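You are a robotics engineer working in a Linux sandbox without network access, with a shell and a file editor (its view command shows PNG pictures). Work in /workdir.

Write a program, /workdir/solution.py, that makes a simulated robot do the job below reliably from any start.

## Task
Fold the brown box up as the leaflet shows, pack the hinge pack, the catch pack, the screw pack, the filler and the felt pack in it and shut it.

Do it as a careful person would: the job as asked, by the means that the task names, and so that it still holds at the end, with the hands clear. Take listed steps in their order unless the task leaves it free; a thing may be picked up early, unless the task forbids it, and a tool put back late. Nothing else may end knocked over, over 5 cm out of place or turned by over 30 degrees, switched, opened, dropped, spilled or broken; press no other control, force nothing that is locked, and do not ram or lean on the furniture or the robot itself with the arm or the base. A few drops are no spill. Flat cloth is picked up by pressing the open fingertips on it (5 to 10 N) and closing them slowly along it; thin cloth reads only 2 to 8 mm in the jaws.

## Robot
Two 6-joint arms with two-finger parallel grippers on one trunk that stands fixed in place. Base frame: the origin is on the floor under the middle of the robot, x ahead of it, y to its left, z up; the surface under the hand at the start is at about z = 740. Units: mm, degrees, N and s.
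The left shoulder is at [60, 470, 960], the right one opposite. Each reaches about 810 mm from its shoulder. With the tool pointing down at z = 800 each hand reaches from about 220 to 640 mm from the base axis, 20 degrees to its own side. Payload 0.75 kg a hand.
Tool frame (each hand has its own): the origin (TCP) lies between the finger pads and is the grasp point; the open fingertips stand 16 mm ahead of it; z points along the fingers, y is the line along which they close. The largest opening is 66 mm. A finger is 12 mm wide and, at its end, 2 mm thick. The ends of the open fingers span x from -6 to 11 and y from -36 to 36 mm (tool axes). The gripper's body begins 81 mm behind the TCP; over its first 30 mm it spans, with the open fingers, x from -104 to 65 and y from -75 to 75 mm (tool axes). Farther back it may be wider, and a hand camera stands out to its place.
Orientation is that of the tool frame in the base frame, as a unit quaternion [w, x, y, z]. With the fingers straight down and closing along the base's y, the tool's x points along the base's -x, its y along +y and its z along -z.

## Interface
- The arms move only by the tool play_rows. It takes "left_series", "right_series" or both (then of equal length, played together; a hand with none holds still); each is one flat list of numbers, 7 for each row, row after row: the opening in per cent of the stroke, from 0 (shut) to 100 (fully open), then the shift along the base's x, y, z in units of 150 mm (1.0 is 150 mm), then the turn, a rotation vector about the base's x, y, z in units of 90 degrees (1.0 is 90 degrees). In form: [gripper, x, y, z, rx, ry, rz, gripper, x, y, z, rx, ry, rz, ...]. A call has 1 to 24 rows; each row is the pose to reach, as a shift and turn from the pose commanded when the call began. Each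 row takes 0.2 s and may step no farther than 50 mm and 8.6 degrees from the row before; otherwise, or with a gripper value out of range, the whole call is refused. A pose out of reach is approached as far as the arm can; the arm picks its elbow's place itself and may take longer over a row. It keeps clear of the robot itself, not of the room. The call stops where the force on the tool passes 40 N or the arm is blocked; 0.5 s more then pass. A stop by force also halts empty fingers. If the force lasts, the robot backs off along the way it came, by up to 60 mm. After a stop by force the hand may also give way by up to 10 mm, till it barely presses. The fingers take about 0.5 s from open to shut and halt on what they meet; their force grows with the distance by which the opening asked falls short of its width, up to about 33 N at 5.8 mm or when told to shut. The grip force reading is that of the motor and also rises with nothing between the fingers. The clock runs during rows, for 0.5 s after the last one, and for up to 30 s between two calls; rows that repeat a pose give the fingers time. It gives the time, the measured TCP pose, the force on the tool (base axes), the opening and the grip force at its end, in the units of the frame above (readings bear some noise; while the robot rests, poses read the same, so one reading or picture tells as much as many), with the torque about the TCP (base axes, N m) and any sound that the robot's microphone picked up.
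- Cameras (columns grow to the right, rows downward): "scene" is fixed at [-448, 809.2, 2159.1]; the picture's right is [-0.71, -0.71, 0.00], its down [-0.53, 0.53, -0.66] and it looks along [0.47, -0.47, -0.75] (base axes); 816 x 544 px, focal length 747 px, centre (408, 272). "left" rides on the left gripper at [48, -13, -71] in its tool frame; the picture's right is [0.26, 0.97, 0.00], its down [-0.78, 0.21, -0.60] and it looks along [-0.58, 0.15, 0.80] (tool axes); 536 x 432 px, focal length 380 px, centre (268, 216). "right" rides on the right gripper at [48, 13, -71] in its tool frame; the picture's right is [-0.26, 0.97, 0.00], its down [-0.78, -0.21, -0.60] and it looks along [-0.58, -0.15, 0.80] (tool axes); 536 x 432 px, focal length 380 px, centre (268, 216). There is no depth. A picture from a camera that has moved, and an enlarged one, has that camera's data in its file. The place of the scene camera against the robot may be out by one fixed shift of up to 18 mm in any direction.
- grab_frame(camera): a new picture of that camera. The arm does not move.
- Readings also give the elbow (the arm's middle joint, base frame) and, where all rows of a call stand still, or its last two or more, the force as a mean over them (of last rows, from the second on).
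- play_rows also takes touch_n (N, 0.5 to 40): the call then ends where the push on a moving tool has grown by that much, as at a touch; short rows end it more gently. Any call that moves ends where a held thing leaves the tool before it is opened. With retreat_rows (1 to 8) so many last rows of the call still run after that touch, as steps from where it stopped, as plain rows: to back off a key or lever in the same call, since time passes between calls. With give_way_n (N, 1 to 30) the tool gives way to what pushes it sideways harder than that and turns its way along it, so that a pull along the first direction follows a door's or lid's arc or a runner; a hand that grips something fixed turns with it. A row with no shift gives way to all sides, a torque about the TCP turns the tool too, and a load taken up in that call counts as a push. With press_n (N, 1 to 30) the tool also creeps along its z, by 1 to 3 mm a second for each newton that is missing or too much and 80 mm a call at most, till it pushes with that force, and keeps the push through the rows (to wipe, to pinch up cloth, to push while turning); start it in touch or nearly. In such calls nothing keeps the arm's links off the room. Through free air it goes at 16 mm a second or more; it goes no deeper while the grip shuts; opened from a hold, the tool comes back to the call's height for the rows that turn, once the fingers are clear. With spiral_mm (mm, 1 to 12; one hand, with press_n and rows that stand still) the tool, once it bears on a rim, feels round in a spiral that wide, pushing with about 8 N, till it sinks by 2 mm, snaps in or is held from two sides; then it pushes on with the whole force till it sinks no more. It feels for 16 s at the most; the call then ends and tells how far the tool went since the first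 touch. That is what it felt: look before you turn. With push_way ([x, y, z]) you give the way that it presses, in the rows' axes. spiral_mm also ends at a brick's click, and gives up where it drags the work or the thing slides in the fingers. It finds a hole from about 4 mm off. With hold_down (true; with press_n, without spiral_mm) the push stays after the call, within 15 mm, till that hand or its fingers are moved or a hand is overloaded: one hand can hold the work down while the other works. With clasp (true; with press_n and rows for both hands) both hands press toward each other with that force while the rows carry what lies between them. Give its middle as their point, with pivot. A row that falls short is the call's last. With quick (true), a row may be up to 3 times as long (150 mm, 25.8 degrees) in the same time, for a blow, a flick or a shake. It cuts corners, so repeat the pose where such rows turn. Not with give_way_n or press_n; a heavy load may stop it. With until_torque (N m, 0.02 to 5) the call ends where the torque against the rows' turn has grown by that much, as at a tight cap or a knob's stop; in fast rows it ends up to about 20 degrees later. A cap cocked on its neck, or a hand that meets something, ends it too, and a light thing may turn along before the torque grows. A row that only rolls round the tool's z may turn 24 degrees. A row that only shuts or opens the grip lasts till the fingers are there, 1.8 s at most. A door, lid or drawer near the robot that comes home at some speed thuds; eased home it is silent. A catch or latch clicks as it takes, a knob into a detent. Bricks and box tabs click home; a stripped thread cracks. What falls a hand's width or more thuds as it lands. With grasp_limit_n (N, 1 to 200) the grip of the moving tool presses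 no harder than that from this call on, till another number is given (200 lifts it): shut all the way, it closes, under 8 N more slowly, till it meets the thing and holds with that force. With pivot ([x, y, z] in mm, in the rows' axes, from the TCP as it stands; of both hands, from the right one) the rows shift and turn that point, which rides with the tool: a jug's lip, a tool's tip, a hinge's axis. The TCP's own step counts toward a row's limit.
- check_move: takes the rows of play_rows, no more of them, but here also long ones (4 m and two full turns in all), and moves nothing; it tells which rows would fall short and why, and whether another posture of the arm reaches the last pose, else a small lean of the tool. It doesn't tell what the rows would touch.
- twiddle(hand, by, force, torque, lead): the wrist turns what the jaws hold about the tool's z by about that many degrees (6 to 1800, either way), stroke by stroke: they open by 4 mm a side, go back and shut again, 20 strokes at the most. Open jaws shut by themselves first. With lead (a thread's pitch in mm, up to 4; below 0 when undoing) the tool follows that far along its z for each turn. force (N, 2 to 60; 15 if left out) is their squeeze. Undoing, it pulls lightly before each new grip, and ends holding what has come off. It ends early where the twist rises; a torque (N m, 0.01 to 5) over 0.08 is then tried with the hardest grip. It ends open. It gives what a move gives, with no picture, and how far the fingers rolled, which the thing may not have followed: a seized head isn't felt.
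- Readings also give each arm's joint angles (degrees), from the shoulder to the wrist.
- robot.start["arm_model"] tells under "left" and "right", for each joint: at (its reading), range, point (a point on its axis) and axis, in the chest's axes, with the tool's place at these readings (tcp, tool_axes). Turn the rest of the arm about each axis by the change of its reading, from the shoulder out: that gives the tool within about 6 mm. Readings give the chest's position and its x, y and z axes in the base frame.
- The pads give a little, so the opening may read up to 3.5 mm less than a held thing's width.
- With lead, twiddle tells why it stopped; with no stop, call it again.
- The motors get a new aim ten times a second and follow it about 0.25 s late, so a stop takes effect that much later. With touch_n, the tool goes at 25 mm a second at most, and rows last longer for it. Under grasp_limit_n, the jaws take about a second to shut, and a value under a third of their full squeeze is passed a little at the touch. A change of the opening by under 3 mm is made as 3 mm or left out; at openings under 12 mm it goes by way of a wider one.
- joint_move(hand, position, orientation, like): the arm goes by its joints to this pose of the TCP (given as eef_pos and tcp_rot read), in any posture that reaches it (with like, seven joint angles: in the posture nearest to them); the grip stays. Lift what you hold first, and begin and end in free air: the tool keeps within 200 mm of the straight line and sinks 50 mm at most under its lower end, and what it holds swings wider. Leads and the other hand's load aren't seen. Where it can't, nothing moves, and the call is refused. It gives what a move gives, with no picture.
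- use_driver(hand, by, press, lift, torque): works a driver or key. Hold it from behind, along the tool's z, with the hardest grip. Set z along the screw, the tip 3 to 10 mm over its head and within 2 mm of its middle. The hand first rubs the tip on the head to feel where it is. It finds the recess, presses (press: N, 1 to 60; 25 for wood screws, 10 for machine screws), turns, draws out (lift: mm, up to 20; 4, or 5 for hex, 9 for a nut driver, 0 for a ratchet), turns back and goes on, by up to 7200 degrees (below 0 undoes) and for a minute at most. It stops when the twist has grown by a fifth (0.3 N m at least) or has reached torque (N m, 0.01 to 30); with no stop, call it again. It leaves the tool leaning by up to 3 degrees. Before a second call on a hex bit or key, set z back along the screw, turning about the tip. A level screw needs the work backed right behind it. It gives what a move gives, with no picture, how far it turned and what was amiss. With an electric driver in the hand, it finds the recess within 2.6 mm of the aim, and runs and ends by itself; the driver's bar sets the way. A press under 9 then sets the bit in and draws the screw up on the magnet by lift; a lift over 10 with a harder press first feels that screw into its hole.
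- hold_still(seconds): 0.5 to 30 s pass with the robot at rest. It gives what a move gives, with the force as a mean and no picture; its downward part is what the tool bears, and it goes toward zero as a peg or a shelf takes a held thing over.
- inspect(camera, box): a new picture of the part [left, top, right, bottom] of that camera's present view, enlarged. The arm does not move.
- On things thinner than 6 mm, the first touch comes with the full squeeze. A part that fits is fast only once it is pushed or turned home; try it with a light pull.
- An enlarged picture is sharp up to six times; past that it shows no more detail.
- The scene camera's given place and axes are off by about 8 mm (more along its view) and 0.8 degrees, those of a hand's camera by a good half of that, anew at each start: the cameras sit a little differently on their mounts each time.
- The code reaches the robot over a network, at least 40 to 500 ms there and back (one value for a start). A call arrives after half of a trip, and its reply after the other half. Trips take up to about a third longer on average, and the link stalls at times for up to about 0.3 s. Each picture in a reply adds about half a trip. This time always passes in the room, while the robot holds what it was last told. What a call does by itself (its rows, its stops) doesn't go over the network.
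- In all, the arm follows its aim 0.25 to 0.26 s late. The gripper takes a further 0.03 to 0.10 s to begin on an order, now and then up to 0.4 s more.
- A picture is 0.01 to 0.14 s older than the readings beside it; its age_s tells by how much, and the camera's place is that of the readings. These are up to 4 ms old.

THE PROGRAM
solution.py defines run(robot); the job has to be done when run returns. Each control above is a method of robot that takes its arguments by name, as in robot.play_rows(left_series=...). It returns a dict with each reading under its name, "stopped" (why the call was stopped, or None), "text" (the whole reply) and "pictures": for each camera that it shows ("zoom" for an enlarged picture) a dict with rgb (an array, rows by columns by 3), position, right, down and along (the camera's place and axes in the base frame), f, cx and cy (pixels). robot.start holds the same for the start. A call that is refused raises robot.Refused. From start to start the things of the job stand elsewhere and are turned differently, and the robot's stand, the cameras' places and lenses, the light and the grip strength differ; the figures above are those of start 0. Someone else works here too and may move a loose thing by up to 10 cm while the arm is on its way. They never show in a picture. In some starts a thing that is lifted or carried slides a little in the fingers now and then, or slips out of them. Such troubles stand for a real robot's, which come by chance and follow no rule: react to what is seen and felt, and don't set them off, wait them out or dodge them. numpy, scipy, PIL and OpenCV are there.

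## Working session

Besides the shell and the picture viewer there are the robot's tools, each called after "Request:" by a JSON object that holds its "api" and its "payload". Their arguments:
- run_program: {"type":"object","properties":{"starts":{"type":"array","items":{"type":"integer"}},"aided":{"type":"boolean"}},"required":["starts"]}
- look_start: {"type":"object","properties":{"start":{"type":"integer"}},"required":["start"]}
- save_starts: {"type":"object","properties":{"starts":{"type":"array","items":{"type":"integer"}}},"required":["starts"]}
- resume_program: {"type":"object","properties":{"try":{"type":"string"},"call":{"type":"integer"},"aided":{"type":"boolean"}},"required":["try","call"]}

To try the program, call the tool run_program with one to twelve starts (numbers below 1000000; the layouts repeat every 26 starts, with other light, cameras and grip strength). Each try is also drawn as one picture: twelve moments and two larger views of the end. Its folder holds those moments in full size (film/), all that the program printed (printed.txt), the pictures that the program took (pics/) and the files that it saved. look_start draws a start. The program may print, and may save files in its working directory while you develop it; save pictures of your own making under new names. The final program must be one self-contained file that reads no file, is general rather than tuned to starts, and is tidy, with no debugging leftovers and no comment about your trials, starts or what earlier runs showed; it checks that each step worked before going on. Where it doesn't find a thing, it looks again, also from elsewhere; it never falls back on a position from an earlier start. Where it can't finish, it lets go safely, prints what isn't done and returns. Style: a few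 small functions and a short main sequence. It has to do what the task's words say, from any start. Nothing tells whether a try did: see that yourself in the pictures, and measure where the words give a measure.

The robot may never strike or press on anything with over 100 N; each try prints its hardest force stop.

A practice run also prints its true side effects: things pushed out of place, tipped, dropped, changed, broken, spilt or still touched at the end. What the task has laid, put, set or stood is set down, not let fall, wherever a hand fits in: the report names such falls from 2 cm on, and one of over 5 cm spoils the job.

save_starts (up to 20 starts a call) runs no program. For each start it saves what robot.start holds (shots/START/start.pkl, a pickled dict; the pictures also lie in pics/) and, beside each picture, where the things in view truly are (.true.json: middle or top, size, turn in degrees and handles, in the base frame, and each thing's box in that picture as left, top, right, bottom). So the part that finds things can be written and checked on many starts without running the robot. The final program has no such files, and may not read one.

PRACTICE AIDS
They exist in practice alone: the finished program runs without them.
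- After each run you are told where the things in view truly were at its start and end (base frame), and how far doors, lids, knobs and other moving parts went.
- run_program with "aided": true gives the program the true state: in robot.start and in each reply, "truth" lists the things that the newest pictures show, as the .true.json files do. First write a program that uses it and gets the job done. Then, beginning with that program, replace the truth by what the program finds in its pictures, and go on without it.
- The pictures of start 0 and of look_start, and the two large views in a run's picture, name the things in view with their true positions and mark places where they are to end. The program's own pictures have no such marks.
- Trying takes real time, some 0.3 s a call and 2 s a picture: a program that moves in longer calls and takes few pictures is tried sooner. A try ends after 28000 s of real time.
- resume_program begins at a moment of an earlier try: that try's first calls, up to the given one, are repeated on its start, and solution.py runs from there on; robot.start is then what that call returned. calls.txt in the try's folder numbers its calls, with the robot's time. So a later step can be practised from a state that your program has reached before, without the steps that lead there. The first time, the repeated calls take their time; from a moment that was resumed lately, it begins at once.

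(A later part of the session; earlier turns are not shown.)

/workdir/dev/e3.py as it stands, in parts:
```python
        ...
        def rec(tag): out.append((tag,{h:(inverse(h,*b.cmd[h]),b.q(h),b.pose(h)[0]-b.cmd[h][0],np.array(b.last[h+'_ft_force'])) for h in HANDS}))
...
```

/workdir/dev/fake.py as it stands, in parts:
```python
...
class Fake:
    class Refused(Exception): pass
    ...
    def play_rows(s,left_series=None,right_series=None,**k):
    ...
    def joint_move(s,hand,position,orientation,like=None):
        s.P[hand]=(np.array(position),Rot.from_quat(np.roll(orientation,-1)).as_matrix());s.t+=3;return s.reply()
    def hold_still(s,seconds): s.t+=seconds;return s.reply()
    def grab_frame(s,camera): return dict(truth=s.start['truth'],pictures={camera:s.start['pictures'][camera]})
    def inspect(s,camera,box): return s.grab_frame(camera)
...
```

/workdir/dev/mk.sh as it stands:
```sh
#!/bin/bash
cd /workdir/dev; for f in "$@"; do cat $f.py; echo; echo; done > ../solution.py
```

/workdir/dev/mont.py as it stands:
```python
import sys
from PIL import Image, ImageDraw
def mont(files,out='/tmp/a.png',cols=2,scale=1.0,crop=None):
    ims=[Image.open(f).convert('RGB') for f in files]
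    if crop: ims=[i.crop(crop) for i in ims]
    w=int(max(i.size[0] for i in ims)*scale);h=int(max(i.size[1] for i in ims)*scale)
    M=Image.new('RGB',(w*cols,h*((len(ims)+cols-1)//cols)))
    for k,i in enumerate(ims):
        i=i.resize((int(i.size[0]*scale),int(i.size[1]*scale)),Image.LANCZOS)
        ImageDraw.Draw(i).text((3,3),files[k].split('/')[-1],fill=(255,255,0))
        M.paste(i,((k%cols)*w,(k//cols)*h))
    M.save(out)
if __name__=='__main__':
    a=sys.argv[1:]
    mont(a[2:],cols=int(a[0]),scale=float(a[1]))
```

View /tmp/a.png

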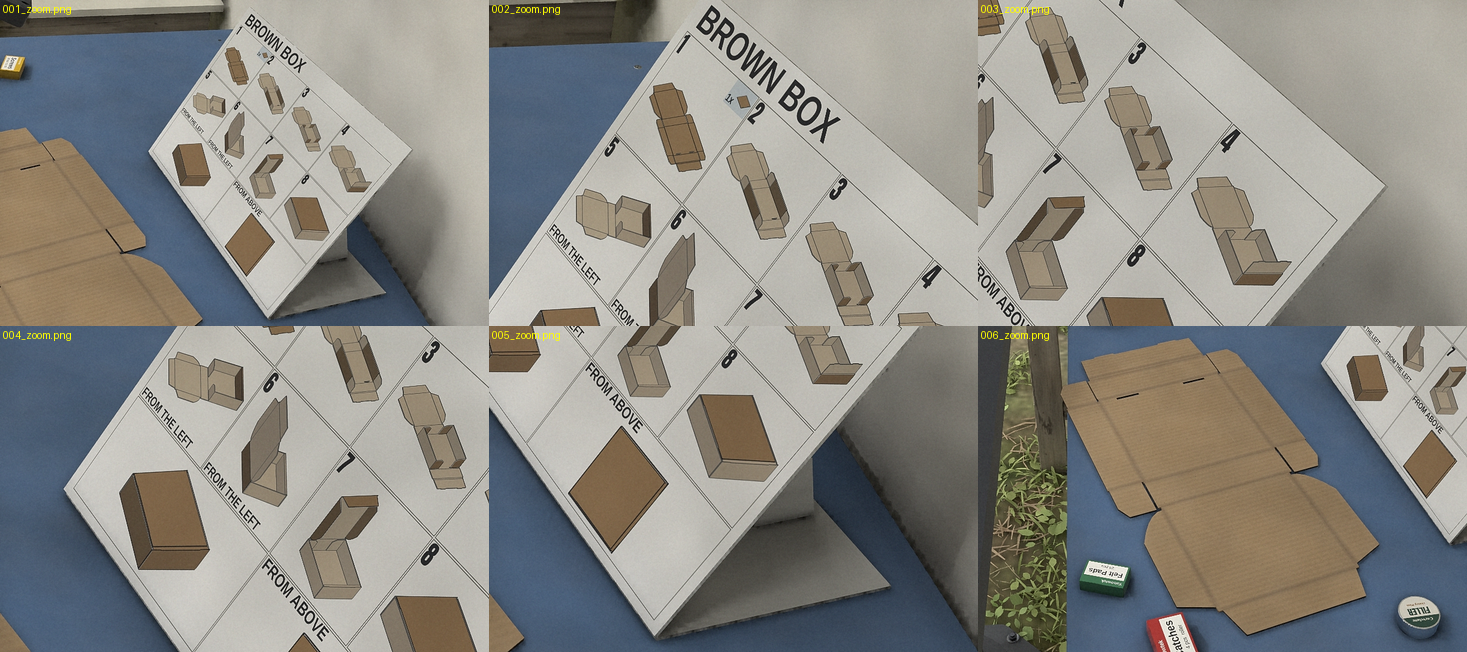

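```bash
cd /workdir/dev; cat > kin.py <<'EOF'
import numpy as np
from scipy.spatial.transform import Rotation as Rot

SIDE = {"left": -1.0, "right": 1.0}
LIMITS = np.array([[-175, 175], [-104, 70], [2, 178], [-175, 175], [-105, 126], [-175, 175]], float)


def unit(v):
    v = np.asarray(v, float)
    return v / np.linalg.norm(v)


def turn(axis, degrees):
    return Rot.from_rotvec(unit(axis) * np.radians(degrees)).as_matrix()


def ry(a):
    c, s = np.cos(np.radians(a)), np.sin(np.radians(a))
    return np.array([[c, 0, s], [0, 1, 0], [-s, 0, c]])


def rz(a):
    c, s = np.cos(np.radians(a)), np.sin(np.radians(a))
    return np.array([[c, -s, 0], [s, c, 0], [0, 0, 1]])


def forward(hand, q):
    s = SIDE[hand]
    upper = rz(s * q[0]) @ ry(q[1])
    fore = upper @ ry(q[2])
    R = fore @ rz(s * q[3]) @ ry(q[4]) @ rz(s * q[5])
    p = np.array([60, -s * 470, 960]) + upper @ [60, 0, 300] + 300 * fore[:, 2] + 200 * R[:, 2]
    return p, R


def inverse(hand, p, R, flip=False):
    s = SIDE[hand]
    w = p - 200 * R[:, 2] - [60, -s * 470, 960]
    d, a = np.linalg.norm(w), np.hypot(60, 300)
    if d > a + 299.5:
        return None
    q0 = np.degrees(np.arctan2(w[1], w[0]))
    lean = np.degrees(np.arctan2(np.hypot(w[0], w[1]), w[2]) - np.arccos((a * a + d * d - 9e4) / (2 * a * d)))
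    bend = 180 - np.degrees(np.arccos((a * a + 9e4 - d * d) / (600 * a)))
    M = (rz(q0) @ ry(lean + bend)).T @ R
    k = -1 if flip else 1
    q3 = np.degrees(np.arctan2(k * M[1, 2], k * M[0, 2]))
    q4 = k * np.degrees(np.arccos(np.clip(M[2, 2], -1, 1)))
    q5 = np.degrees(np.arctan2(k * M[2, 1], -k * M[2, 0]))
    return np.array([s * q0, lean - 11.31, bend + 11.31, s * q3, q4, s * q5])


def margin(q):
    return -99 if q is None else min((q - LIMITS[:, 0]).min(), (LIMITS[:, 1] - q).min(), q[2] - 25)


def nearest(hand, p, R, like):
    """Joint angles for a pose, in the wrist posture that lies nearest to like."""
    options = [q for q in (inverse(hand, p, R), inverse(hand, p, R, True)) if margin(q) >= 0]
    return min(options, key=lambda q: np.abs(q - like).sum()) if options else None


def tool(az, tilt, roll=0):
    """Fingers lean by tilt from straight down toward the azimuth az; roll 0 has the camera underneath."""
    return rz(az) @ ry(180 - tilt) @ rz(roll)


def jacobian(hand, q):
    """Shift (mm) and turn (rad) of the tool for a radian of each joint."""
    p, R = forward(hand, q)
    columns = []
    for step in np.eye(6) * 1e-3:
        p1, R1 = forward(hand, q + step)
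        columns.append(np.r_[p1 - p, Rot.from_matrix(R1 @ R.T).as_rotvec()] / np.radians(1e-3))
    return np.array(columns).T
EOF
cat > base3.py <<'EOF'
import pickle, time
np.set_printoptions(suppress=True,precision=1,linewidth=200)
HANDS=('left','right');STIFF=np.array([300,320,420,120,120,40.])
LAG=np.array([[.2,2.4,.7,.3,.4,.45],[-.25,.2,-.5,-.5,-.3,-.3]])
CAL={4:{'left':([0.67,0.32,-0.62,-2.6,-0.63,-1.0],[-5.62,-1.41,-0.7]),'right':([0.65,0.17,-0.13,-2.02,-0.55,-2.5],[-2.14,3.02,0.19])},
     1:{'left':([1.42,0.63,-0.25,-4.96,-1.33,1.0],[-4.5,-3.51,3.39]),'right':([-0.64,-0.15,-0.3,1.85,-2.01,-3.5],[-9.63,0.45,-0.9])}}
def quat(q): return Rot.from_quat([q[1],q[2],q[3],q[0]]).as_matrix()
def log(*a):
    with open('log.txt','a') as f: print(*a,file=f)
class Arm:
    def __init__(s,bot,h,cal):
        s.bot,s.h=bot,h;s.offset,s.shift=map(np.array,cal);s.lag=LAG.copy();s.way=np.zeros(6);s.grip=bot.last[h+'_opening']/.66 if bot.last[h+'_finger_force']<2 else 0.;s.grip=min(s.grip,100.);s.force=np.zeros(3);s.resync()
    def resync(s):
        s.q=s.joints();s.aim=s.pose();s.sent=(np.array(s.bot.last[s.h+'_eef_pos']),quat(s.bot.last[s.h+'_tcp_rot']));s.way[:]=0;s.force=np.zeros(3)
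    def joints(s): return np.array(s.bot.last[s.h+'_joint angles'])[[0,1,3,4,5,6]]+s.offset
    def pose(s):
        q=s.joints();pa,Ra=forward(s.h,q-s.offset);pb,Rb=forward(s.h,q)
        return s.bot.last[s.h+'_eef_pos']+pb-pa+s.shift,Rb@Ra.T@quat(s.bot.last[s.h+'_tcp_rot'])
    def order(s,p,R,f):
        q=nearest(s.h,p-s.shift,R,s.q)
        if q is None: raise RuntimeError(f'reach {s.h} {p} {inverse(s.h,p-s.shift,R)}')
        give=np.degrees(jacobian(s.h,q).T@np.r_[f,np.cross(16*R[:,2],f)]/1000/STIFF)
        s.way=np.clip(s.way+(q-s.q)/.06,-1,1);s.q=q
        s.qc=q+give-s.offset-s.lag.mean(0)-(s.lag[1]-s.lag[0])/2*s.way
        a,B=forward(s.h,s.qc);return a+[-.3,-.3*SIDE[s.h],.5],B
    def learn(s,before):
        now=s.joints()
        for j in range(6):
            if abs(s.way[j])==1 and (now[j]-before[j])*s.way[j]>-.05 and (abs(now[j]-before[j])>.1 or (s.q[j]-now[j])*s.way[j]>0):
                k=int(s.way[j]>0);s.lag[k,j]=np.clip(s.lag[k,j]+now[j]-s.q[j],LAG[k,j]-1.2,LAG[k,j]+1.2)
    def path(s,ways,step,ang):
        (p,R),g,f,out=s.aim,s.grip,s.force,[]
        for w in ways:
            w=tuple(w)+(None,)*4
            p1,R1,g,f1=[b if a is None else a for a,b in zip(w,(p,R,g,f))];p1,f1=np.array(p1,float),np.array(f1,float)
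            rv=Rot.from_matrix(R1@R.T).as_rotvec()
            n=max(1,int(np.ceil(max(np.linalg.norm(p1-p)/step,np.linalg.norm(f1-f)/4,np.degrees(np.linalg.norm(rv))/ang))))
            for i in range(1,n+1): out.append((p+(p1-p)*i/n,Rot.from_rotvec(rv*i/n).as_matrix()@R,g,f+(f1-f)*i/n))
            p,R,f=p1,R1,f1
        return out
class Bot:
    def __init__(s,robot,start):
        s.r=robot;s.last=robot.start;s.arm={h:Arm(s,h,CAL[start][h]) for h in HANDS}
    def go(s,left=None,right=None,step=24,ang=5.5,free=False,**kw):
        P={h:s.arm[h].path(w,step,ang) for h,w in(('left',left),('right',right)) if w}
        n=max(len(v) for v in P.values())
        for h in P: P[h]+= [P[h][-1]]*(n-len(P[h]))
        k=int(np.ceil(n/np.ceil(n/24)))
        for i in range(0,n,k):
            a={};before={}
            for h in P:
                A=s.arm[h];p0,R0=A.sent;rows=[];before[h]=A.joints()
                for p,R,g,f in P[h][i:i+k]:
                    A.aim,A.grip,A.force=(p,R),g,f;p,R=A.sent=A.order(p,R,f)
                    rows+=[g,*((p-p0)/150),*(Rot.from_matrix(R@R0.T).as_rotvec()/(np.pi/2))]
                a[h+'_series']=[float(x) for x in rows]
            r=s.last=s.r.play_rows(**a,**kw)
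            odd=[l for l in r['text'].split('\n') if not l.startswith(('clock','left_','right_','chest','left joints','right joints'))]
            if odd or r['stopped']: log('ODD',r['clock'],r['stopped'],odd)
            if r['stopped'] or any('out of reach' in l for l in odd): raise RuntimeError('stopped')
            if free:
                for h in P: s.arm[h].learn(before[h])
    def jump(s,h,p,R,*_):
        A=s.arm[h];a,B=A.order(p,R,np.zeros(3))
        s.last=s.r.joint_move(hand=h,position=[float(x) for x in a],orientation=[float(x) for x in np.roll(Rot.from_matrix(B).as_quat(),1)],like=[float(x) for x in np.insert(A.qc,2,0)])
        A.sent=(a,B);A.aim=(p,R);A.force=np.zeros(3)
    def settle(s,*hands,n=3,tol=.8):
        for i in range(n):
            off=[h for h in hands if np.linalg.norm(s.arm[h].aim[0]-s.arm[h].pose()[0])>tol]
            if not off: break
            for h in off:
                A=s.arm[h];e=A.q-A.joints();A.way=np.where(np.abs(e)>[.04,.04,.06,.15,.1,.3],np.sign(e),0)
            s.go(free=True,**{h:[(None,)] for h in off})
    def pic(s,cam,box=None):
        r=s.r.inspect(camera=cam,box=[int(x) for x in box]) if box is not None else s.r.grab_frame(camera=cam)
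        s.last=dict(s.last,truth=r.get('truth'));return list(r['pictures'].values())[0]
    def zoom(s,p,size=150):
        c=s.r.start['pictures'].get('scene') or s.pic('scene');d=np.array(p)-c['position'];z=d@c['along'];x=c['cx']+c['f']*(d@c['right'])/z;y=c['cy']+c['f']*(d@c['down'])/z;w=size*c['f']/z
        return s.pic('scene',[max(0,x-1.5*w),max(0,y-w),min(816,x+1.5*w),min(544,y+w)])
    def state(s):
        T={t['name']:t for t in s.last.get('truth') or []};b=T.get('brown box',{})
        return f"{b.get('centre')} {b.get('yaw')} t{b.get('tilt')} "+' '.join(f"{''.join(w[0] for w in n[10:].split())}={t['now']:.0f}" for n,t in T.items() if abs(t.get('now',0))>0)
    def say(s,h,tag='',tip=(3.5,0,16)):
        A=s.arm[h];p,R=A.pose();c,C=A.aim
        log(tag,h[0],'tip',s.B.T@(p+R@tip-s.c),'err',s.B.T@(p+R@tip-c-C@tip),'F',(s.B.T@s.last[h+'_ft_force']).round(),'op',s.last[h+'_opening'],s.last[h+'_finger_force'],s.state())
    def frame(s,c,yaw): s.c=np.array([*c,740.]);s.B=rz(yaw)
    def W(s,u,v,z): return s.c+s.B@[u,v,z]
def at(p,R,tip=(3.5,0,16),g=None,f=None):
    return (np.array(p)-R@tip,R,g,f)
def axes(z,y):
    z=unit(z);y=unit(y-z*np.dot(y,z));return np.array([np.cross(y,z),y,z]).T
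EOF
cat > e4.py <<'EOF'
def run(robot):
    b=Bot(robot,1);b.frame((407,13),169.56);W=b.W;B=b.B
    Rh=tool(60,35)
    Rl=B@turn([0,1,0],10)@axes([0,np.sin(.1),-np.cos(.1)],np.array([-1.,0,0]))
    tip=(9.5,-33,16);ht=(10,0,16);V=-45
    b.jump('right',*at(W(40,85,120),Rh,ht));b.say('right','jump',ht)
    b.jump('left',*at(W(160,V,120),Rl,tip));b.say('left','jump',tip)
    b.go(right=[at(W(40,85,20),Rh,ht,g=0)],left=[at(W(160,V,15),Rl,tip)],free=True);b.say('right','',ht);b.say('left','',tip)
    b.settle('left','right');b.say('right','settled',ht);b.say('left','settled',tip)
    b.go(right=[at(W(40,85,3),Rh,ht,f=[0,0,-14])],step=10);b.say('right','',ht)
    b.go(left=[at(W(160,V,-1),Rl,tip)],step=8);b.say('left','down',tip)
    b.pic('left');b.pic('scene')
    b.go(left=[(None,None,0)],grasp_limit_n=3);b.say('left','shut',tip)
    for z in (3,6,10,14,18,22):
        b.go(left=[at(W(160,V,z),Rl,tip)],step=3);b.say('left',z,tip)
    b.pic('left');b.zoom(W(0,0,0),200)
    b.go(left=[(None,None,100)]);b.say('left','open',tip)
    b.last=robot.hold_still(seconds=3);b.say('left','wait',tip)
EOF
./mk.sh kin base3 e4; python3 fake.py 1; rm -f log.txt
```

```text
fake ok 24.200000000000003
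```

Request:
{"api": "run_program", "payload": {"starts": [1], "aided": true}}

```text
start 1: the program ran to its end; ended at 30 s after 21 calls; force stops 0; side effects: fit box is still touched; picture: runs/011_start1/film.png
truly, at the start (base frame, mm): brown box middle [407.0, 13.0, 741.0], turned 170.0 degrees; hinge pack middle [354.0, 287.0, 750.0], turned 129.0 degrees; brown box inside top [407.0, 12.0, 743.0], turned 170.0 degrees; catch pack middle [364.0, -473.0, 750.0], turned -135.0 degrees; screw pack middle [477.0, 304.0, 750.0], turned -156.0 degrees; filler middle [455.0, -459.0, 750.0], turned 169.0 degrees; felt pack middle [325.0, -393.0, 749.0], turned 177.0 degrees; brown box lid middle [361.0, -234.0, 741.0], turned to 0.0 degrees (shut 90.0, open 0.0); brown box right side middle [281.0, 37.0, 741.0], turned to 0.0 degrees (shut 90.0, open 0.0); brown box right lid wing middle [245.0, -216.0, 741.0], turned to 0.0 degrees (shut 90.0, open 0.0); brown box right front ear middle [304.0, 162.0, 741.0], turned to -0.0 degrees (shut 90.0, open 0.0); brown box back wall middle [384.0, -113.0, 741.0], turned to -0.0 degrees (shut 90.0, open 0.0); brown box lid flap middle [340.0, -350.0, 741.0], turned to 0.0 degrees (shut 90.0, open 0.0); brown box left lid wing middle [477.0, -259.0, 741.0], turned to 0.0 degrees (shut 90.0, open 0.0); brown box right back ear middle [258.0, -89.0, 741.0], turned to 0.0 degrees (shut 90.0, open 0.0); brown box front wall middle [430.0, 139.0, 741.0], turned to -0.0 degrees (shut 90.0, open 0.0)
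truly, at the end (base frame, mm): brown box middle [415.0, 13.0, 741.0], turned 167.0 degrees; hinge pack middle [354.0, 287.0, 750.0], turned 129.0 degrees; brown box inside top [415.0, 11.0, 743.0], turned 167.0 degrees; catch pack middle [364.0, -473.0, 750.0], turned -135.0 degrees; filler middle [455.0, -459.0, 750.0], turned 169.0 degrees; felt pack middle [325.0, -393.0, 749.0], turned 177.0 degrees; brown box right side middle [290.0, 41.0, 742.0], turned to 0.2 degrees (shut 90.0, open 0.0); brown box back wall middle [387.0, -112.0, 741.0], turned to 0.1 degrees (shut 90.0, open 0.0); brown box right back ear middle [262.0, -83.0, 742.0], turned to 1.3 degrees (shut 90.0, open 0.0); brown box right front ear middle [319.0, 166.0, 742.0], turned to -0.0 degrees (shut 90.0, open 0.0); brown box lid middle [359.0, -232.0, 742.0], turned to -0.1 degrees (shut 90.0, open 0.0); brown box left back ear middle [511.0, -140.0, 742.0], turned to 1.2 degrees (shut 90.0, open 0.0); brown box front wall middle [444.0, 138.0, 742.0], turned to -0.0 degrees (shut 90.0, open 0.0); brown box right lid wing middle [243.0, -209.0, 741.0], turned to 0.0 degrees (shut 90.0, open 0.0); brown box left side middle [540.0, -16.0, 742.0], turned to 0.0 degrees (shut 90.0, open 0.0); brown box wall top middle [451.0, 167.0, 742.0], turned to -0.0 degrees (shut 90.0, open 0.0)
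truly, parts that move: brown box lid turns from 90 (shut) to 0 (open) degrees: 0 at the start, -0.1 to 0 on the way, -0.1 at the end; brown box right side turns from 90 (shut) to 0 (open) degrees: 0 at the start, 0 to 8.1 on the way, 0.2 at the end; brown box right lid wing turns from 90 (shut) to 0 (open) degrees: 0 at the start, 0 to 0 on the way, 0 at the end; brown box right front ear turns from 90 (shut) to 0 (open) degrees: -0 at the start, -0 to -0 on the way, -0 at the end; brown box back wall turns from 90 (shut) to 0 (open) degrees: -0 at the start, -0 to 2.8 on the way, 0.1 at the end; brown box lid flap turns from 90 (shut) to 0 (open) degrees: 0 at the start, 0 to 0 on the way, 0 at the end; brown box left lid wing turns from 90 (shut) to 0 (open) degrees: 0 at the start, 0 to 0 on the way, 0 at the end; brown box right back ear turns from 90 (shut) to 0 (open) degrees: 0 at the start, 0 to 2.2 on the way, 1.3 at the end
```

```bash
cd /workdir; cat runs/011_start1/log.txt; ls runs/011_start1/pics/*.png; python3 dev/mont.py 2 0.9 $(ls runs/011_start1/pics/*.png | grep -v 000_)
```

```text
jump r tip [ 41.8  87.  118.6] err [ 1.8  2.  -1.4] F [-1. -2.  2.] op 65.9 0.0 [407.0, 13.0, 741.0] 170.0 t0 
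jump l tip [160.7 -48.  118.6] err [ 0.7 -3.  -1.4] F [-2.  4. -1.] op 65.9 0.1 [407.0, 13.0, 741.0] 170.0 t0 
 r tip [41.2 86.5 20.2] err [1.2 1.5 0.2] F [0. 1. 1.] op 0.0 25.6 [407.0, 13.0, 741.0] 170.0 t0 
 l tip [160.6 -48.7  14.7] err [ 0.6 -3.7 -0.3] F [0. 1. 1.] op 65.9 0.0 [407.0, 13.0, 741.0] 170.0 t0 
settled r tip [40.3 86.8 19.6] err [ 0.3  1.8 -0.4] F [1. 1. 0.] op 0.0 26.1 [407.0, 13.0, 741.0] 170.0 t0 
settled l tip [160.3 -45.4  15.9] err [ 0.3 -0.4  0.9] F [-0. -1.  0.] op 65.9 0.1 [407.0, 13.0, 741.0] 170.0 t0 
 r tip [41.1 87.7  2.8] err [ 1.1  2.7 -0.2] F [ 5.  9. 17.] op 0.0 25.3 [408.0, 14.0, 741.0] 169.0 t0 rs=0 bw=0 l=-0
down l tip [160.9 -44.3  -1.2] err [ 0.9  0.7 -0.2] F [ 1. -0.  2.] op 65.9 0.1 [408.0, 15.0, 741.0] 169.0 t0 rs=0 bw=0 rbe=0 l=-0
shut l tip [164.6 -44.8  -3.9] err [ 4.6  0.2 -2.9] F [ 5. -1.  9.] op 35.7 5.4 [411.0, 15.0, 741.0] 169.0 t0 bw=0 rbe=0
3 l tip [167.3 -46.6  -1.2] err [ 7.3 -1.6 -4.2] F [ 3.  2. -5.] op 30.9 2.4 [411.0, 15.0, 741.0] 169.0 t0 rs=1 bw=0 rbe=0 l=-0
6 l tip [167.9 -47.3   1. ] err [ 7.9 -2.3 -5. ] F [ 3.  1. -3.] op 24.8 2.6 [412.0, 14.0, 741.0] 168.0 t0 rs=4 bw=0 rbe=0 l=-0 lbe=0
10 l tip [168.3 -48.    3.2] err [ 8.3 -3.  -6.8] F [ 1.  0. -5.] op 21.2 1.8 [414.0, 13.0, 742.0] 168.0 t0 rs=6 bw=0 rbe=0 l=-0 lbe=0
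14 l tip [168.8 -48.5   6.9] err [ 8.8 -3.5 -7.1] F [ 3.  2. -5.] op 17.8 2.2 [414.0, 13.0, 744.0] 168.0 t1 rs=7 bw=1 rbe=1 l=-0 lbe=1
18 l tip [168.3 -48.7  11.1] err [ 8.3 -3.7 -6.9] F [ 3. -0. -5.] op 17.6 1.6 [415.0, 13.0, 746.0] 167.0 t3 rs=8 bw=3 rbe=2 l=-0 lbe=3
22 l tip [162.3 -44.9  21.5] err [ 2.3  0.1 -0.5] F [-0.  1. -2.] op 0.0 11.4 [415.0, 13.0, 741.0] 167.0 t0 rs=0 bw=0 rbe=1 lbe=1
open l tip [161.9 -44.9  22.6] err [1.9 0.1 0.6] F [-1.  0. -2.] op 65.9 0.0 [415.0, 13.0, 741.0] 167.0 t0 rs=0 bw=0 rbe=1 lbe=1
wait l tip [160.9 -44.   23.5] err [0.9 1.  1.5] F [-0.  1. -3.] op 65.9 0.0 [415.0, 13.0, 741.0] 167.0 t0 rs=0 bw=0 rbe=1 l=-0 lbe=1
runs/011_start1/pics/000_left.png
runs/011_start1/pics/000_right.png
runs/011_start1/pics/000_scene.png
runs/011_start1/pics/010_left.png
runs/011_start1/pics/012_scene.png
runs/011_start1/pics/022_left.png
runs/011_start1/pics/023_zoom.png
```

View /tmp/a.png

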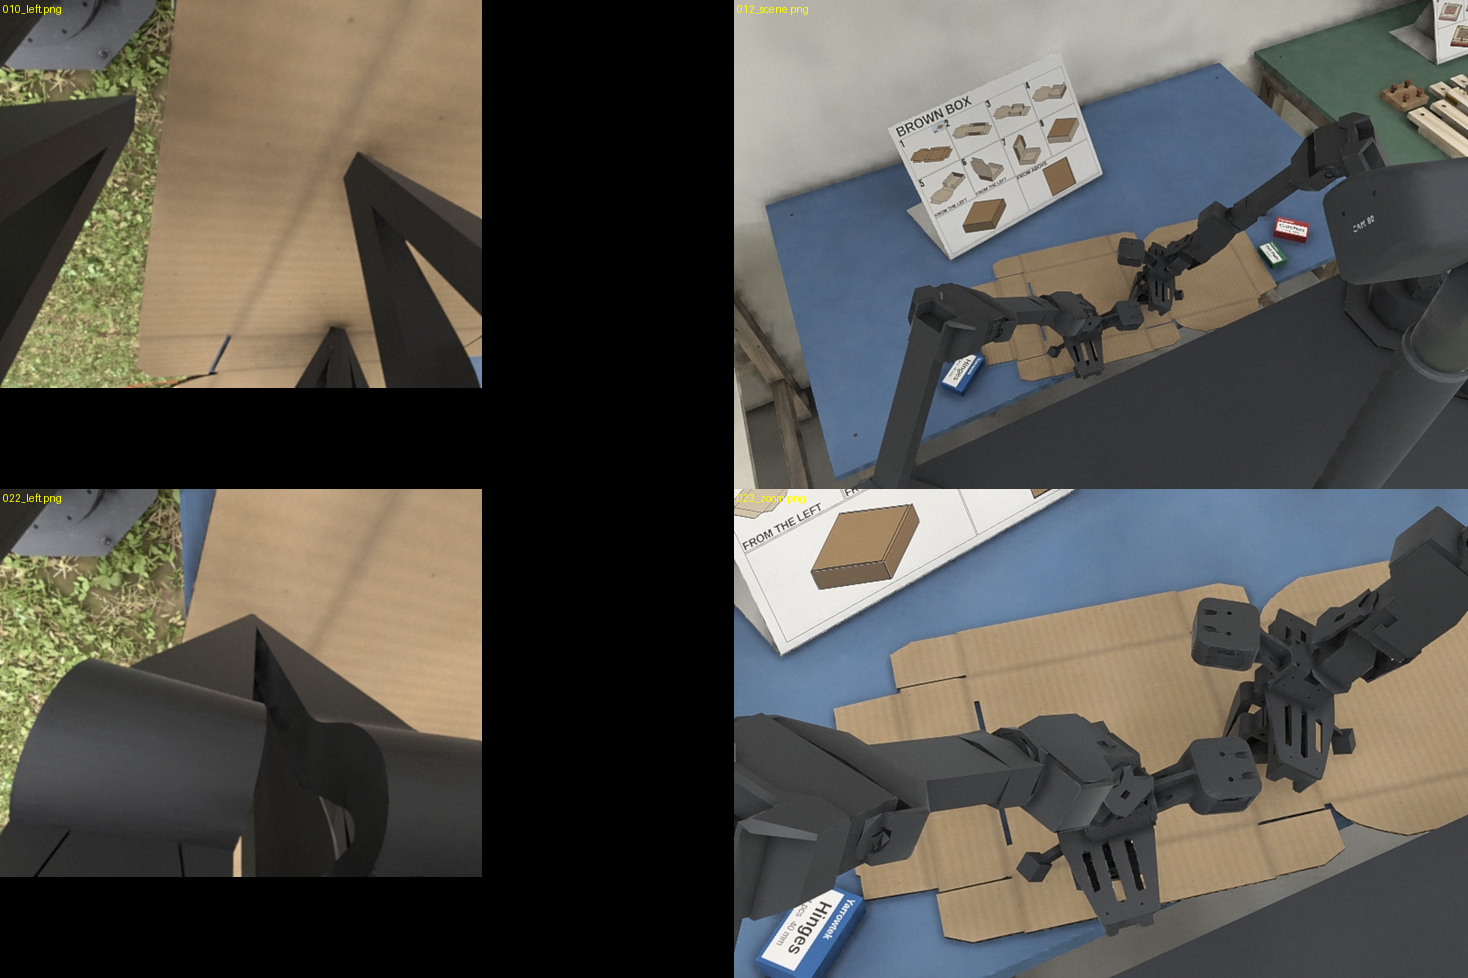

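```bash
cd /workdir/dev; cat > e4.py <<'EOF'
def run(robot):
    b=Bot(robot,1);b.frame((407,13),169.56);W=b.W;B=b.B
    Rh=tool(60,30)
    Rl=B@turn([0,1,0],10)@axes([0,np.sin(.1),-np.cos(.1)],np.array([-1.,0,0]))
    tip=(4,-33,16);ht=(10,0,16);V=-45
    b.jump('right',*at(W(50,90,120),Rh,ht));b.say('right','jump',ht)
    b.jump('left',*at(W(160,V,120),Rl,tip));b.say('left','jump',tip)
    b.go(right=[at(W(50,90,20),Rh,ht,g=0)],left=[at(W(160,V,15),Rl,tip)],free=True)
    b.settle('left','right');b.say('right','settled',ht);b.say('left','settled',tip)
    b.go(right=[at(W(50,90,3),Rh,ht),at(W(50,90,3),Rh,ht,f=[0,0,-28])],step=10);b.say('right','',ht)
    b.go(left=[at(W(160,V,-4),Rl,tip)],step=8);b.say('left','down',tip)
    def arc(a,r=53.5,N=5,F=2):
        c,s=np.cos(np.radians(a)),np.sin(np.radians(a))
        return at(W(101.5+r*c-1,V,r*s-4),Rl,tip,f=B@[-N*c-F*s,0,-N*s+F*c])
    for a in (0,4,8,12,16,20,25,30,36,42,50,60,70,80,90):
        b.go(left=[arc(a) if a<45 else arc(a,50,0,3)],step=3);b.say('left',a,tip)
        if a in(20,60,90): b.pic('left')
    b.say('right','',ht)
EOF
./mk.sh kin base3 e4; python3 fake.py 1; rm -f log.txt
```

```text
fake ok 31.700000000000014
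```

Request:
{"api": "run_program", "payload": {"starts": [1], "aided": true}}

```text
start 1: the program ran to its end; ended at 28 s after 25 calls; force stops 0; side effects: fit box is still touched; fit box right side is still touched; picture: runs/012_start1/film.png
truly, at the start (base frame, mm): brown box middle [407.0, 13.0, 741.0], turned 170.0 degrees; hinge pack middle [354.0, 287.0, 750.0], turned 129.0 degrees; brown box inside top [407.0, 12.0, 743.0], turned 170.0 degrees; catch pack middle [364.0, -473.0, 750.0], turned -135.0 degrees; screw pack middle [477.0, 304.0, 750.0], turned -156.0 degrees; filler middle [455.0, -459.0, 750.0], turned 169.0 degrees; felt pack middle [325.0, -393.0, 749.0], turned 177.0 degrees; brown box lid middle [361.0, -234.0, 741.0], turned to 0.0 degrees (shut 90.0, open 0.0); brown box right side middle [281.0, 37.0, 741.0], turned to 0.0 degrees (shut 90.0, open 0.0); brown box right lid wing middle [245.0, -216.0, 741.0], turned to 0.0 degrees (shut 90.0, open 0.0); brown box right front ear middle [304.0, 162.0, 741.0], turned to -0.0 degrees (shut 90.0, open 0.0); brown box back wall middle [384.0, -113.0, 741.0], turned to -0.0 degrees (shut 90.0, open 0.0); brown box lid flap middle [340.0, -350.0, 741.0], turned to 0.0 degrees (shut 90.0, open 0.0); brown box left lid wing middle [477.0, -259.0, 741.0], turned to 0.0 degrees (shut 90.0, open 0.0); brown box right back ear middle [258.0, -89.0, 741.0], turned to 0.0 degrees (shut 90.0, open 0.0); brown box front wall middle [430.0, 139.0, 741.0], turned to -0.0 degrees (shut 90.0, open 0.0)
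truly, at the end (base frame, mm): brown box middle [422.0, 3.0, 741.0], turned 163.0 degrees; hinge pack middle [354.0, 287.0, 750.0], turned 129.0 degrees; catch pack middle [364.0, -473.0, 750.0], turned -135.0 degrees; filler middle [455.0, -459.0, 750.0], turned 169.0 degrees; felt pack middle [320.0, -399.0, 749.0], turned 170.0 degrees; brown box right side middle [314.0, 36.0, 765.0], turned to 64.0 degrees (shut 90.0, open 0.0); brown box back wall middle [385.0, -120.0, 741.0], turned to 0.1 degrees (shut 90.0, open 0.0); brown box right back ear middle [277.0, -86.0, 766.0], turned to 1.3 degrees (shut 90.0, open 0.0); brown box right front ear middle [351.0, 158.0, 765.0], turned to -0.0 degrees (shut 90.0, open 0.0); brown box front wall middle [459.0, 125.0, 742.0], turned to -0.0 degrees (shut 90.0, open 0.0); brown box wall top middle [468.0, 154.0, 742.0], turned to -0.0 degrees (shut 90.0, open 0.0); brown box lid middle [349.0, -238.0, 742.0], turned to -0.1 degrees (shut 90.0, open 0.0); brown box right lid wing middle [235.0, -207.0, 741.0], turned to 0.0 degrees (shut 90.0, open 0.0); brown box left back ear middle [507.0, -157.0, 742.0], turned to 1.3 degrees (shut 90.0, open 0.0); brown box inner wall middle [477.0, 182.0, 742.0], turned to -0.0 degrees (shut 90.0, open 0.0); brown box left side middle [545.0, -35.0, 742.0], turned to 0.0 degrees (shut 90.0, open 0.0)
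truly, parts that move: brown box lid turns from 90 (shut) to 0 (open) degrees: 0 at the start, -0.1 to 0 on the way, -0.1 at the end; brown box right side turns from 90 (shut) to 0 (open) degrees: 0 at the start, 0 to 64 on the way, 64 at the end; brown box right lid wing turns from 90 (shut) to 0 (open) degrees: 0 at the start, 0 to 0 on the way, 0 at the end; brown box right front ear turns from 90 (shut) to 0 (open) degrees: -0 at the start, -0 to -0 on the way, -0 at the end; brown box back wall turns from 90 (shut) to 0 (open) degrees: -0 at the start, -0 to 6.2 on the way, 0.1 at the end; brown box lid flap turns from 90 (shut) to 0 (open) degrees: 0 at the start, 0 to 0 on the way, 0 at the end; brown box left lid wing turns from 90 (shut) to 0 (open) degrees: 0 at the start, 0 to 0 on the way, 0 at the end; brown box right back ear turns from 90 (shut) to 0 (open) degrees: 0 at the start, 0 to 5 on the way, 1.3 at the end
```

```bash
cd /workdir; cat runs/012_start1/log.txt
```

```text
jump r tip [ 51.9  91.3 118.3] err [ 1.9  1.3 -1.7] F [-1. -2.  2.] op 65.9 0.0 [407.0, 13.0, 741.0] 170.0 t0 
jump l tip [160.3 -47.5 119. ] err [ 0.3 -2.5 -1. ] F [-2.  4. -1.] op 65.9 0.1 [407.0, 13.0, 741.0] 170.0 t0 
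settled r tip [49.5 89.8 19.5] err [-0.5 -0.2 -0.5] F [2. 2. 1.] op 0.0 25.6 [407.0, 13.0, 741.0] 170.0 t0 
settled l tip [160.7 -45.4  15.1] err [ 0.7 -0.4  0.1] F [-0. -1. -1.] op 65.9 0.1 [407.0, 13.0, 741.0] 170.0 t0 
 r tip [48.2 90.8  3. ] err [-1.8  0.8 -0. ] F [-1. -0. 20.] op 0.0 25.5 [408.0, 14.0, 741.0] 169.0 t0 rs=0 bw=0 rbe=0 l=-0
down l tip [160.5 -44.2  -3.3] err [0.5 0.8 0.7] F [2. 0. 1.] op 65.9 0.0 [408.0, 14.0, 741.0] 169.0 t0 rs=0 bw=0 rbe=0 l=-0
0 l tip [152.7 -44.4  -1.7] err [-1.3  0.6  2.3] F [ 7. -4.  3.] op 65.9 0.0 [408.0, 14.0, 741.0] 169.0 t0 bw=0 rbe=0 l=-0
4 l tip [152.4 -44.6  -0.5] err [-1.4  0.4 -0.3] F [ 4.  1. -4.] op 65.9 0.1 [408.0, 14.0, 741.0] 169.0 t0 rs=1 bw=0 rbe=0 l=-0
8 l tip [152.  -44.6   2.1] err [-1.5  0.4 -1.4] F [ 3.  1. -4.] op 65.9 0.1 [408.0, 14.0, 741.0] 169.0 t0 rs=4 bw=0 rbe=0 l=-0 lbe=0
12 l tip [151.6 -44.9   5.2] err [-1.2  0.1 -1.9] F [ 3.  1. -4.] op 65.9 0.1 [408.0, 14.0, 742.0] 169.0 t1 rs=6 bw=1 rbe=0 l=-0 lbe=0
16 l tip [151.5 -45.2   7.6] err [-0.4 -0.2 -3.1] F [ 3.  0. -5.] op 65.9 0.2 [408.0, 14.0, 743.0] 169.0 t1 rs=7 bw=1 rbe=1 l=-0 lbe=1
20 l tip [151.3 -45.3  10.8] err [ 0.6 -0.3 -3.5] F [ 3.  0. -5.] op 65.9 0.2 [409.0, 14.0, 745.0] 169.0 t2 rs=8 bw=2 rbe=1 l=-0 lbe=2
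25 l tip [150.8 -45.4  14. ] err [ 1.9 -0.4 -4.6] F [ 3.  1. -5.] op 65.9 0.2 [409.0, 14.0, 746.0] 169.0 t3 rs=9 bw=3 rbe=2 l=-0 lbe=2
30 l tip [150.2 -45.2  17.3] err [ 3.3 -0.2 -5.5] F [ 4.  1. -6.] op 65.9 0.2 [409.0, 13.0, 748.0] 169.0 t4 rs=10 bw=4 rbe=3 l=-0 lbe=3
36 l tip [149.3 -45.5  20.7] err [ 5.5 -0.5 -6.8] F [ 6.  1. -7.] op 65.9 0.1 [410.0, 13.0, 749.0] 169.0 t4 rs=11 bw=4 rbe=4 l=-0 lbe=4
42 l tip [147.6 -45.8  23.3] err [ 7.3 -0.8 -8.5] F [ 7.  1. -6.] op 65.9 0.2 [411.0, 12.0, 750.0] 168.0 t5 rs=12 bw=5 rbe=4 l=-0 lbe=5
50 l tip [142.8 -47.1  27.3] err [10.1 -2.1 -7. ] F [12. -6. -2.] op 65.9 0.2 [414.0, 10.0, 752.0] 167.0 t6 rs=14 bw=6 rbe=5 l=-0 lbe=6
60 l tip [134.4 -48.7  32.7] err [ 8.9 -3.7 -6.6] F [13. -8. -1.] op 65.9 0.5 [418.0, 6.0, 752.0] 165.0 t6 rs=20 bw=6 rbe=5 l=-0 lbe=6
70 l tip [122.7 -50.1  38.6] err [ 5.  -5.1 -4.4] F [10. -9.  2.] op 65.9 0.0 [421.0, 4.0, 746.0] 163.0 t3 rs=37 bw=3 rbe=1 l=-0 lbe=3
80 l tip [111.4 -49.6  42.7] err [ 2.2 -4.6 -2.5] F [ 8. -8.  0.] op 65.9 1.0 [422.0, 3.0, 741.0] 163.0 t0 rs=54 bw=0 rbe=1 l=-0 lbe=1
90 l tip [103.3 -46.2  45.1] err [ 2.8 -1.2 -0.9] F [ 8. -5.  3.] op 65.9 0.1 [422.0, 3.0, 741.0] 163.0 t0 rs=64 bw=0 rbe=1 l=-0 lbe=1
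 r tip [42.1 93.5  2.7] err [-7.9  3.5 -0.3] F [-4.  2. 21.] op 0.0 25.9 [422.0, 3.0, 741.0] 163.0 t0 rs=64 bw=0 rbe=1 l=-0 lbe=1
```

```bash
cd /workdir; cut -c1-150 runs/012_start1/calls.txt | tail -12; cat > dev/rec.py <<'EOF'
import pickle, os, time
class Rec:
    """Records every call; answers the first n calls from an earlier record when resuming."""
    def __init__(s,robot,old=None,n=0):
        s.robot=robot;s.Refused=robot.Refused;s.start=robot.start;s.old=[];s.i=0;s.out=open('rec.pkl','wb')
        if old:
            with open(f'/workdir/runs/{old}/rec.pkl','rb') as f:
                s.start=pickle.load(f);s.old=[pickle.load(f) for _ in range(n)]
        pickle.dump(s.start,s.out)
    def __getattr__(s,name):
        def call(**kw):
            if s.i<len(s.old):
                n,k,r=s.old[s.i]
                if n!=name or repr(k)[:2000]!=repr(kw)[:2000]: log('REPLAY DIFFERS',s.i+1,n,name)
            else:
                try: r=getattr(s.robot,name)(**kw)
                except s.Refused as e: r=str(e)
            s.i+=1;pickle.dump((name,kw,r),s.out);s.out.flush()
            if isinstance(r,str): raise s.Refused(r)
            return r
        return call
EOF
cat > dev/e4.py <<'EOF'
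def run(robot):
    import os
    log(os.getcwd(),os.path.exists('/workdir/runs/012_start1/log.txt'))
    robot=Rec(robot)
    b=Bot(robot,1);b.frame((407,13),169.56);W=b.W;B=b.B
    Rh=tool(75,48)
    Rl=B@turn([0,1,0],10)@axes([0,np.sin(.45),-np.cos(.45)],np.array([-1.,0,0]))
    tip=(8,-33,16);ht=(10,0,16);V=-45;H=(20,10)
    b.jump('right',*at(W(*H,120),Rh,ht));b.say('right','jump',ht)
    b.jump('left',*at(W(160,V,120),Rl,tip));b.say('left','jump',tip)
    b.go(right=[at(W(*H,20),Rh,ht,g=0)],left=[at(W(160,V,15),Rl,tip)],free=True)
    b.settle('left','right');b.say('right','settled',ht);b.say('left','settled',tip)
    b.go(right=[at(W(*H,3),Rh,ht),at(W(*H,3),Rh,ht,f=[0,0,-28])],step=10);b.say('right','',ht)
    b.go(left=[at(W(160,V,-4),Rl,tip)],step=8);b.say('left','down',tip)
    def arc(a,r=53.5,N=3,F=1):
        c,s=np.cos(np.radians(a)),np.sin(np.radians(a))
        return at(W(101.5+r*c-1,V,r*s-4),Rl,tip,f=B@[-N*c-F*s,0,-N*s+F*c])
    def push(a,r=42):
        c,s=np.cos(np.radians(a)),np.sin(np.radians(a))
        return at(W(101.5+r*c+1.5*s,V,r*s+1.5-1.5*c),Rl,tip,f=[0,0,0])
    b.pic('scene')
    for a in (0,6,12,20,30,40,50,60,70):
        b.go(left=[arc(a) if a<45 else arc(a,52,0,1)],step=4);b.say('left',a,tip)
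    for top in (75,90,105,120,140,160):
        b.go(left=[push(a) for a in range(60 if top==75 else 30,top+1,15)]+[push(top)],step=10);b.say('left',top,tip)
        b.go(left=[push(a,46) for a in range(top-15,29,-15)]+[push(30)],step=10);b.say('left','back',tip)
        b.last=robot.hold_still(seconds=3);b.say('left','wait',tip)
    b.pic('scene')
    b.last=robot.hold_still(seconds=20);b.say('left','wait',tip)
EOF
cd dev; ./mk.sh kin base3 rec e4; python3 fake.py 1; rm -f log.txt rec.pkl
```

```text
14 17.4 s grab_frame
15 18.5 s play_rows
16 19.7 s play_rows
17 20.7 s play_rows
18 21.7 s play_rows
19 22.9 s play_rows
20 24.2 s play_rows
21 24.3 s grab_frame
22 25.6 s play_rows
23 26.8 s play_rows
24 28.0 s play_rows
25 28.2 s grab_frame
fake ok 100.69999999999999
```

Request:
{"api": "run_program", "payload": {"starts": [1], "aided": true}}

```text
start 1: the program ran to its end; ended at 103 s after 38 calls; force stops 0; side effects: fit box is still touched; picture: runs/013_start1/film.png
truly, at the start (base frame, mm): brown box middle [407.0, 13.0, 741.0], turned 170.0 degrees; hinge pack middle [354.0, 287.0, 750.0], turned 129.0 degrees; brown box inside top [407.0, 12.0, 743.0], turned 170.0 degrees; catch pack middle [364.0, -473.0, 750.0], turned -135.0 degrees; screw pack middle [477.0, 304.0, 750.0], turned -156.0 degrees; filler middle [455.0, -459.0, 750.0], turned 169.0 degrees; felt pack middle [325.0, -393.0, 749.0], turned 177.0 degrees; brown box lid middle [361.0, -234.0, 741.0], turned to 0.0 degrees (shut 90.0, open 0.0); brown box right side middle [281.0, 37.0, 741.0], turned to 0.0 degrees (shut 90.0, open 0.0); brown box right lid wing middle [245.0, -216.0, 741.0], turned to 0.0 degrees (shut 90.0, open 0.0); brown box right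 front ear middle [304.0, 162.0, 741.0], turned to -0.0 degrees (shut 90.0, open 0.0); brown box back wall middle [384.0, -113.0, 741.0], turned to -0.0 degrees (shut 90.0, open 0.0); brown box lid flap middle [340.0, -350.0, 741.0], turned to 0.0 degrees (shut 90.0, open 0.0); brown box left lid wing middle [477.0, -259.0, 741.0], turned to 0.0 degrees (shut 90.0, open 0.0); brown box right back ear middle [258.0, -89.0, 741.0], turned to 0.0 degrees (shut 90.0, open 0.0); brown box front wall middle [430.0, 139.0, 741.0], turned to -0.0 degrees (shut 90.0, open 0.0)
truly, at the end (base frame, mm): brown box middle [409.0, 13.0, 741.0], turned 169.0 degrees; hinge pack middle [354.0, 287.0, 750.0], turned 129.0 degrees; brown box inside top [408.0, 11.0, 743.0], turned 169.0 degrees; catch pack middle [364.0, -473.0, 750.0], turned -135.0 degrees; screw pack middle [477.0, 304.0, 750.0], turned -156.0 degrees; filler middle [455.0, -459.0, 750.0], turned 169.0 degrees; felt pack middle [325.0, -393.0, 749.0], turned 177.0 degrees; brown box right side middle [283.0, 37.0, 744.0], turned to 5.5 degrees (shut 90.0, open 0.0); brown box right front ear middle [307.0, 162.0, 744.0], turned to -0.0 degrees (shut 90.0, open 0.0); brown box back wall middle [385.0, -113.0, 741.0], turned to 0.1 degrees (shut 90.0, open 0.0); brown box front wall middle [433.0, 139.0, 742.0], turned to 0.0 degrees (shut 90.0, open 0.0); brown box left side middle [535.0, -11.0, 742.0], turned to 0.1 degrees (shut 90.0, open 0.0); brown box right back ear middle [259.0, -89.0, 744.0], turned to 0.0 degrees (shut 90.0, open 0.0); brown box wall top middle [438.0, 168.0, 742.0], turned to -0.0 degrees (shut 90.0, open 0.0); brown box left back ear middle [511.0, -136.0, 742.0], turned to 0.1 degrees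 (shut 90.0, open 0.0); brown box inner wall middle [444.0, 197.0, 742.0], turned to -0.0 degrees (shut 90.0, open 0.0)
truly, parts that move: brown box lid turns from 90 (shut) to 0 (open) degrees: 0 at the start, 0 to 0 on the way, 0 at the end; brown box right side turns from 90 (shut) to 0 (open) degrees: 0 at the start, 0 to 22.2 on the way, 5.5 at the end; brown box right lid wing turns from 90 (shut) to 0 (open) degrees: 0 at the start, 0 to 0 on the way, 0 at the end; brown box right front ear turns from 90 (shut) to 0 (open) degrees: -0 at the start, -0 to -0 on the way, -0 at the end; brown box back wall turns from 90 (shut) to 0 (open) degrees: -0 at the start, -0 to 0.1 on the way, 0.1 at the end; brown box lid flap turns from 90 (shut) to 0 (open) degrees: 0 at the start, 0 to 0 on the way, 0 at the end; brown box left lid wing turns from 90 (shut) to 0 (open) degrees: 0 at the start, 0 to 0 on the way, 0 at the end; brown box right back ear turns from 90 (shut) to 0 (open) degrees: 0 at the start, 0 to 0 on the way, 0 at the end
```

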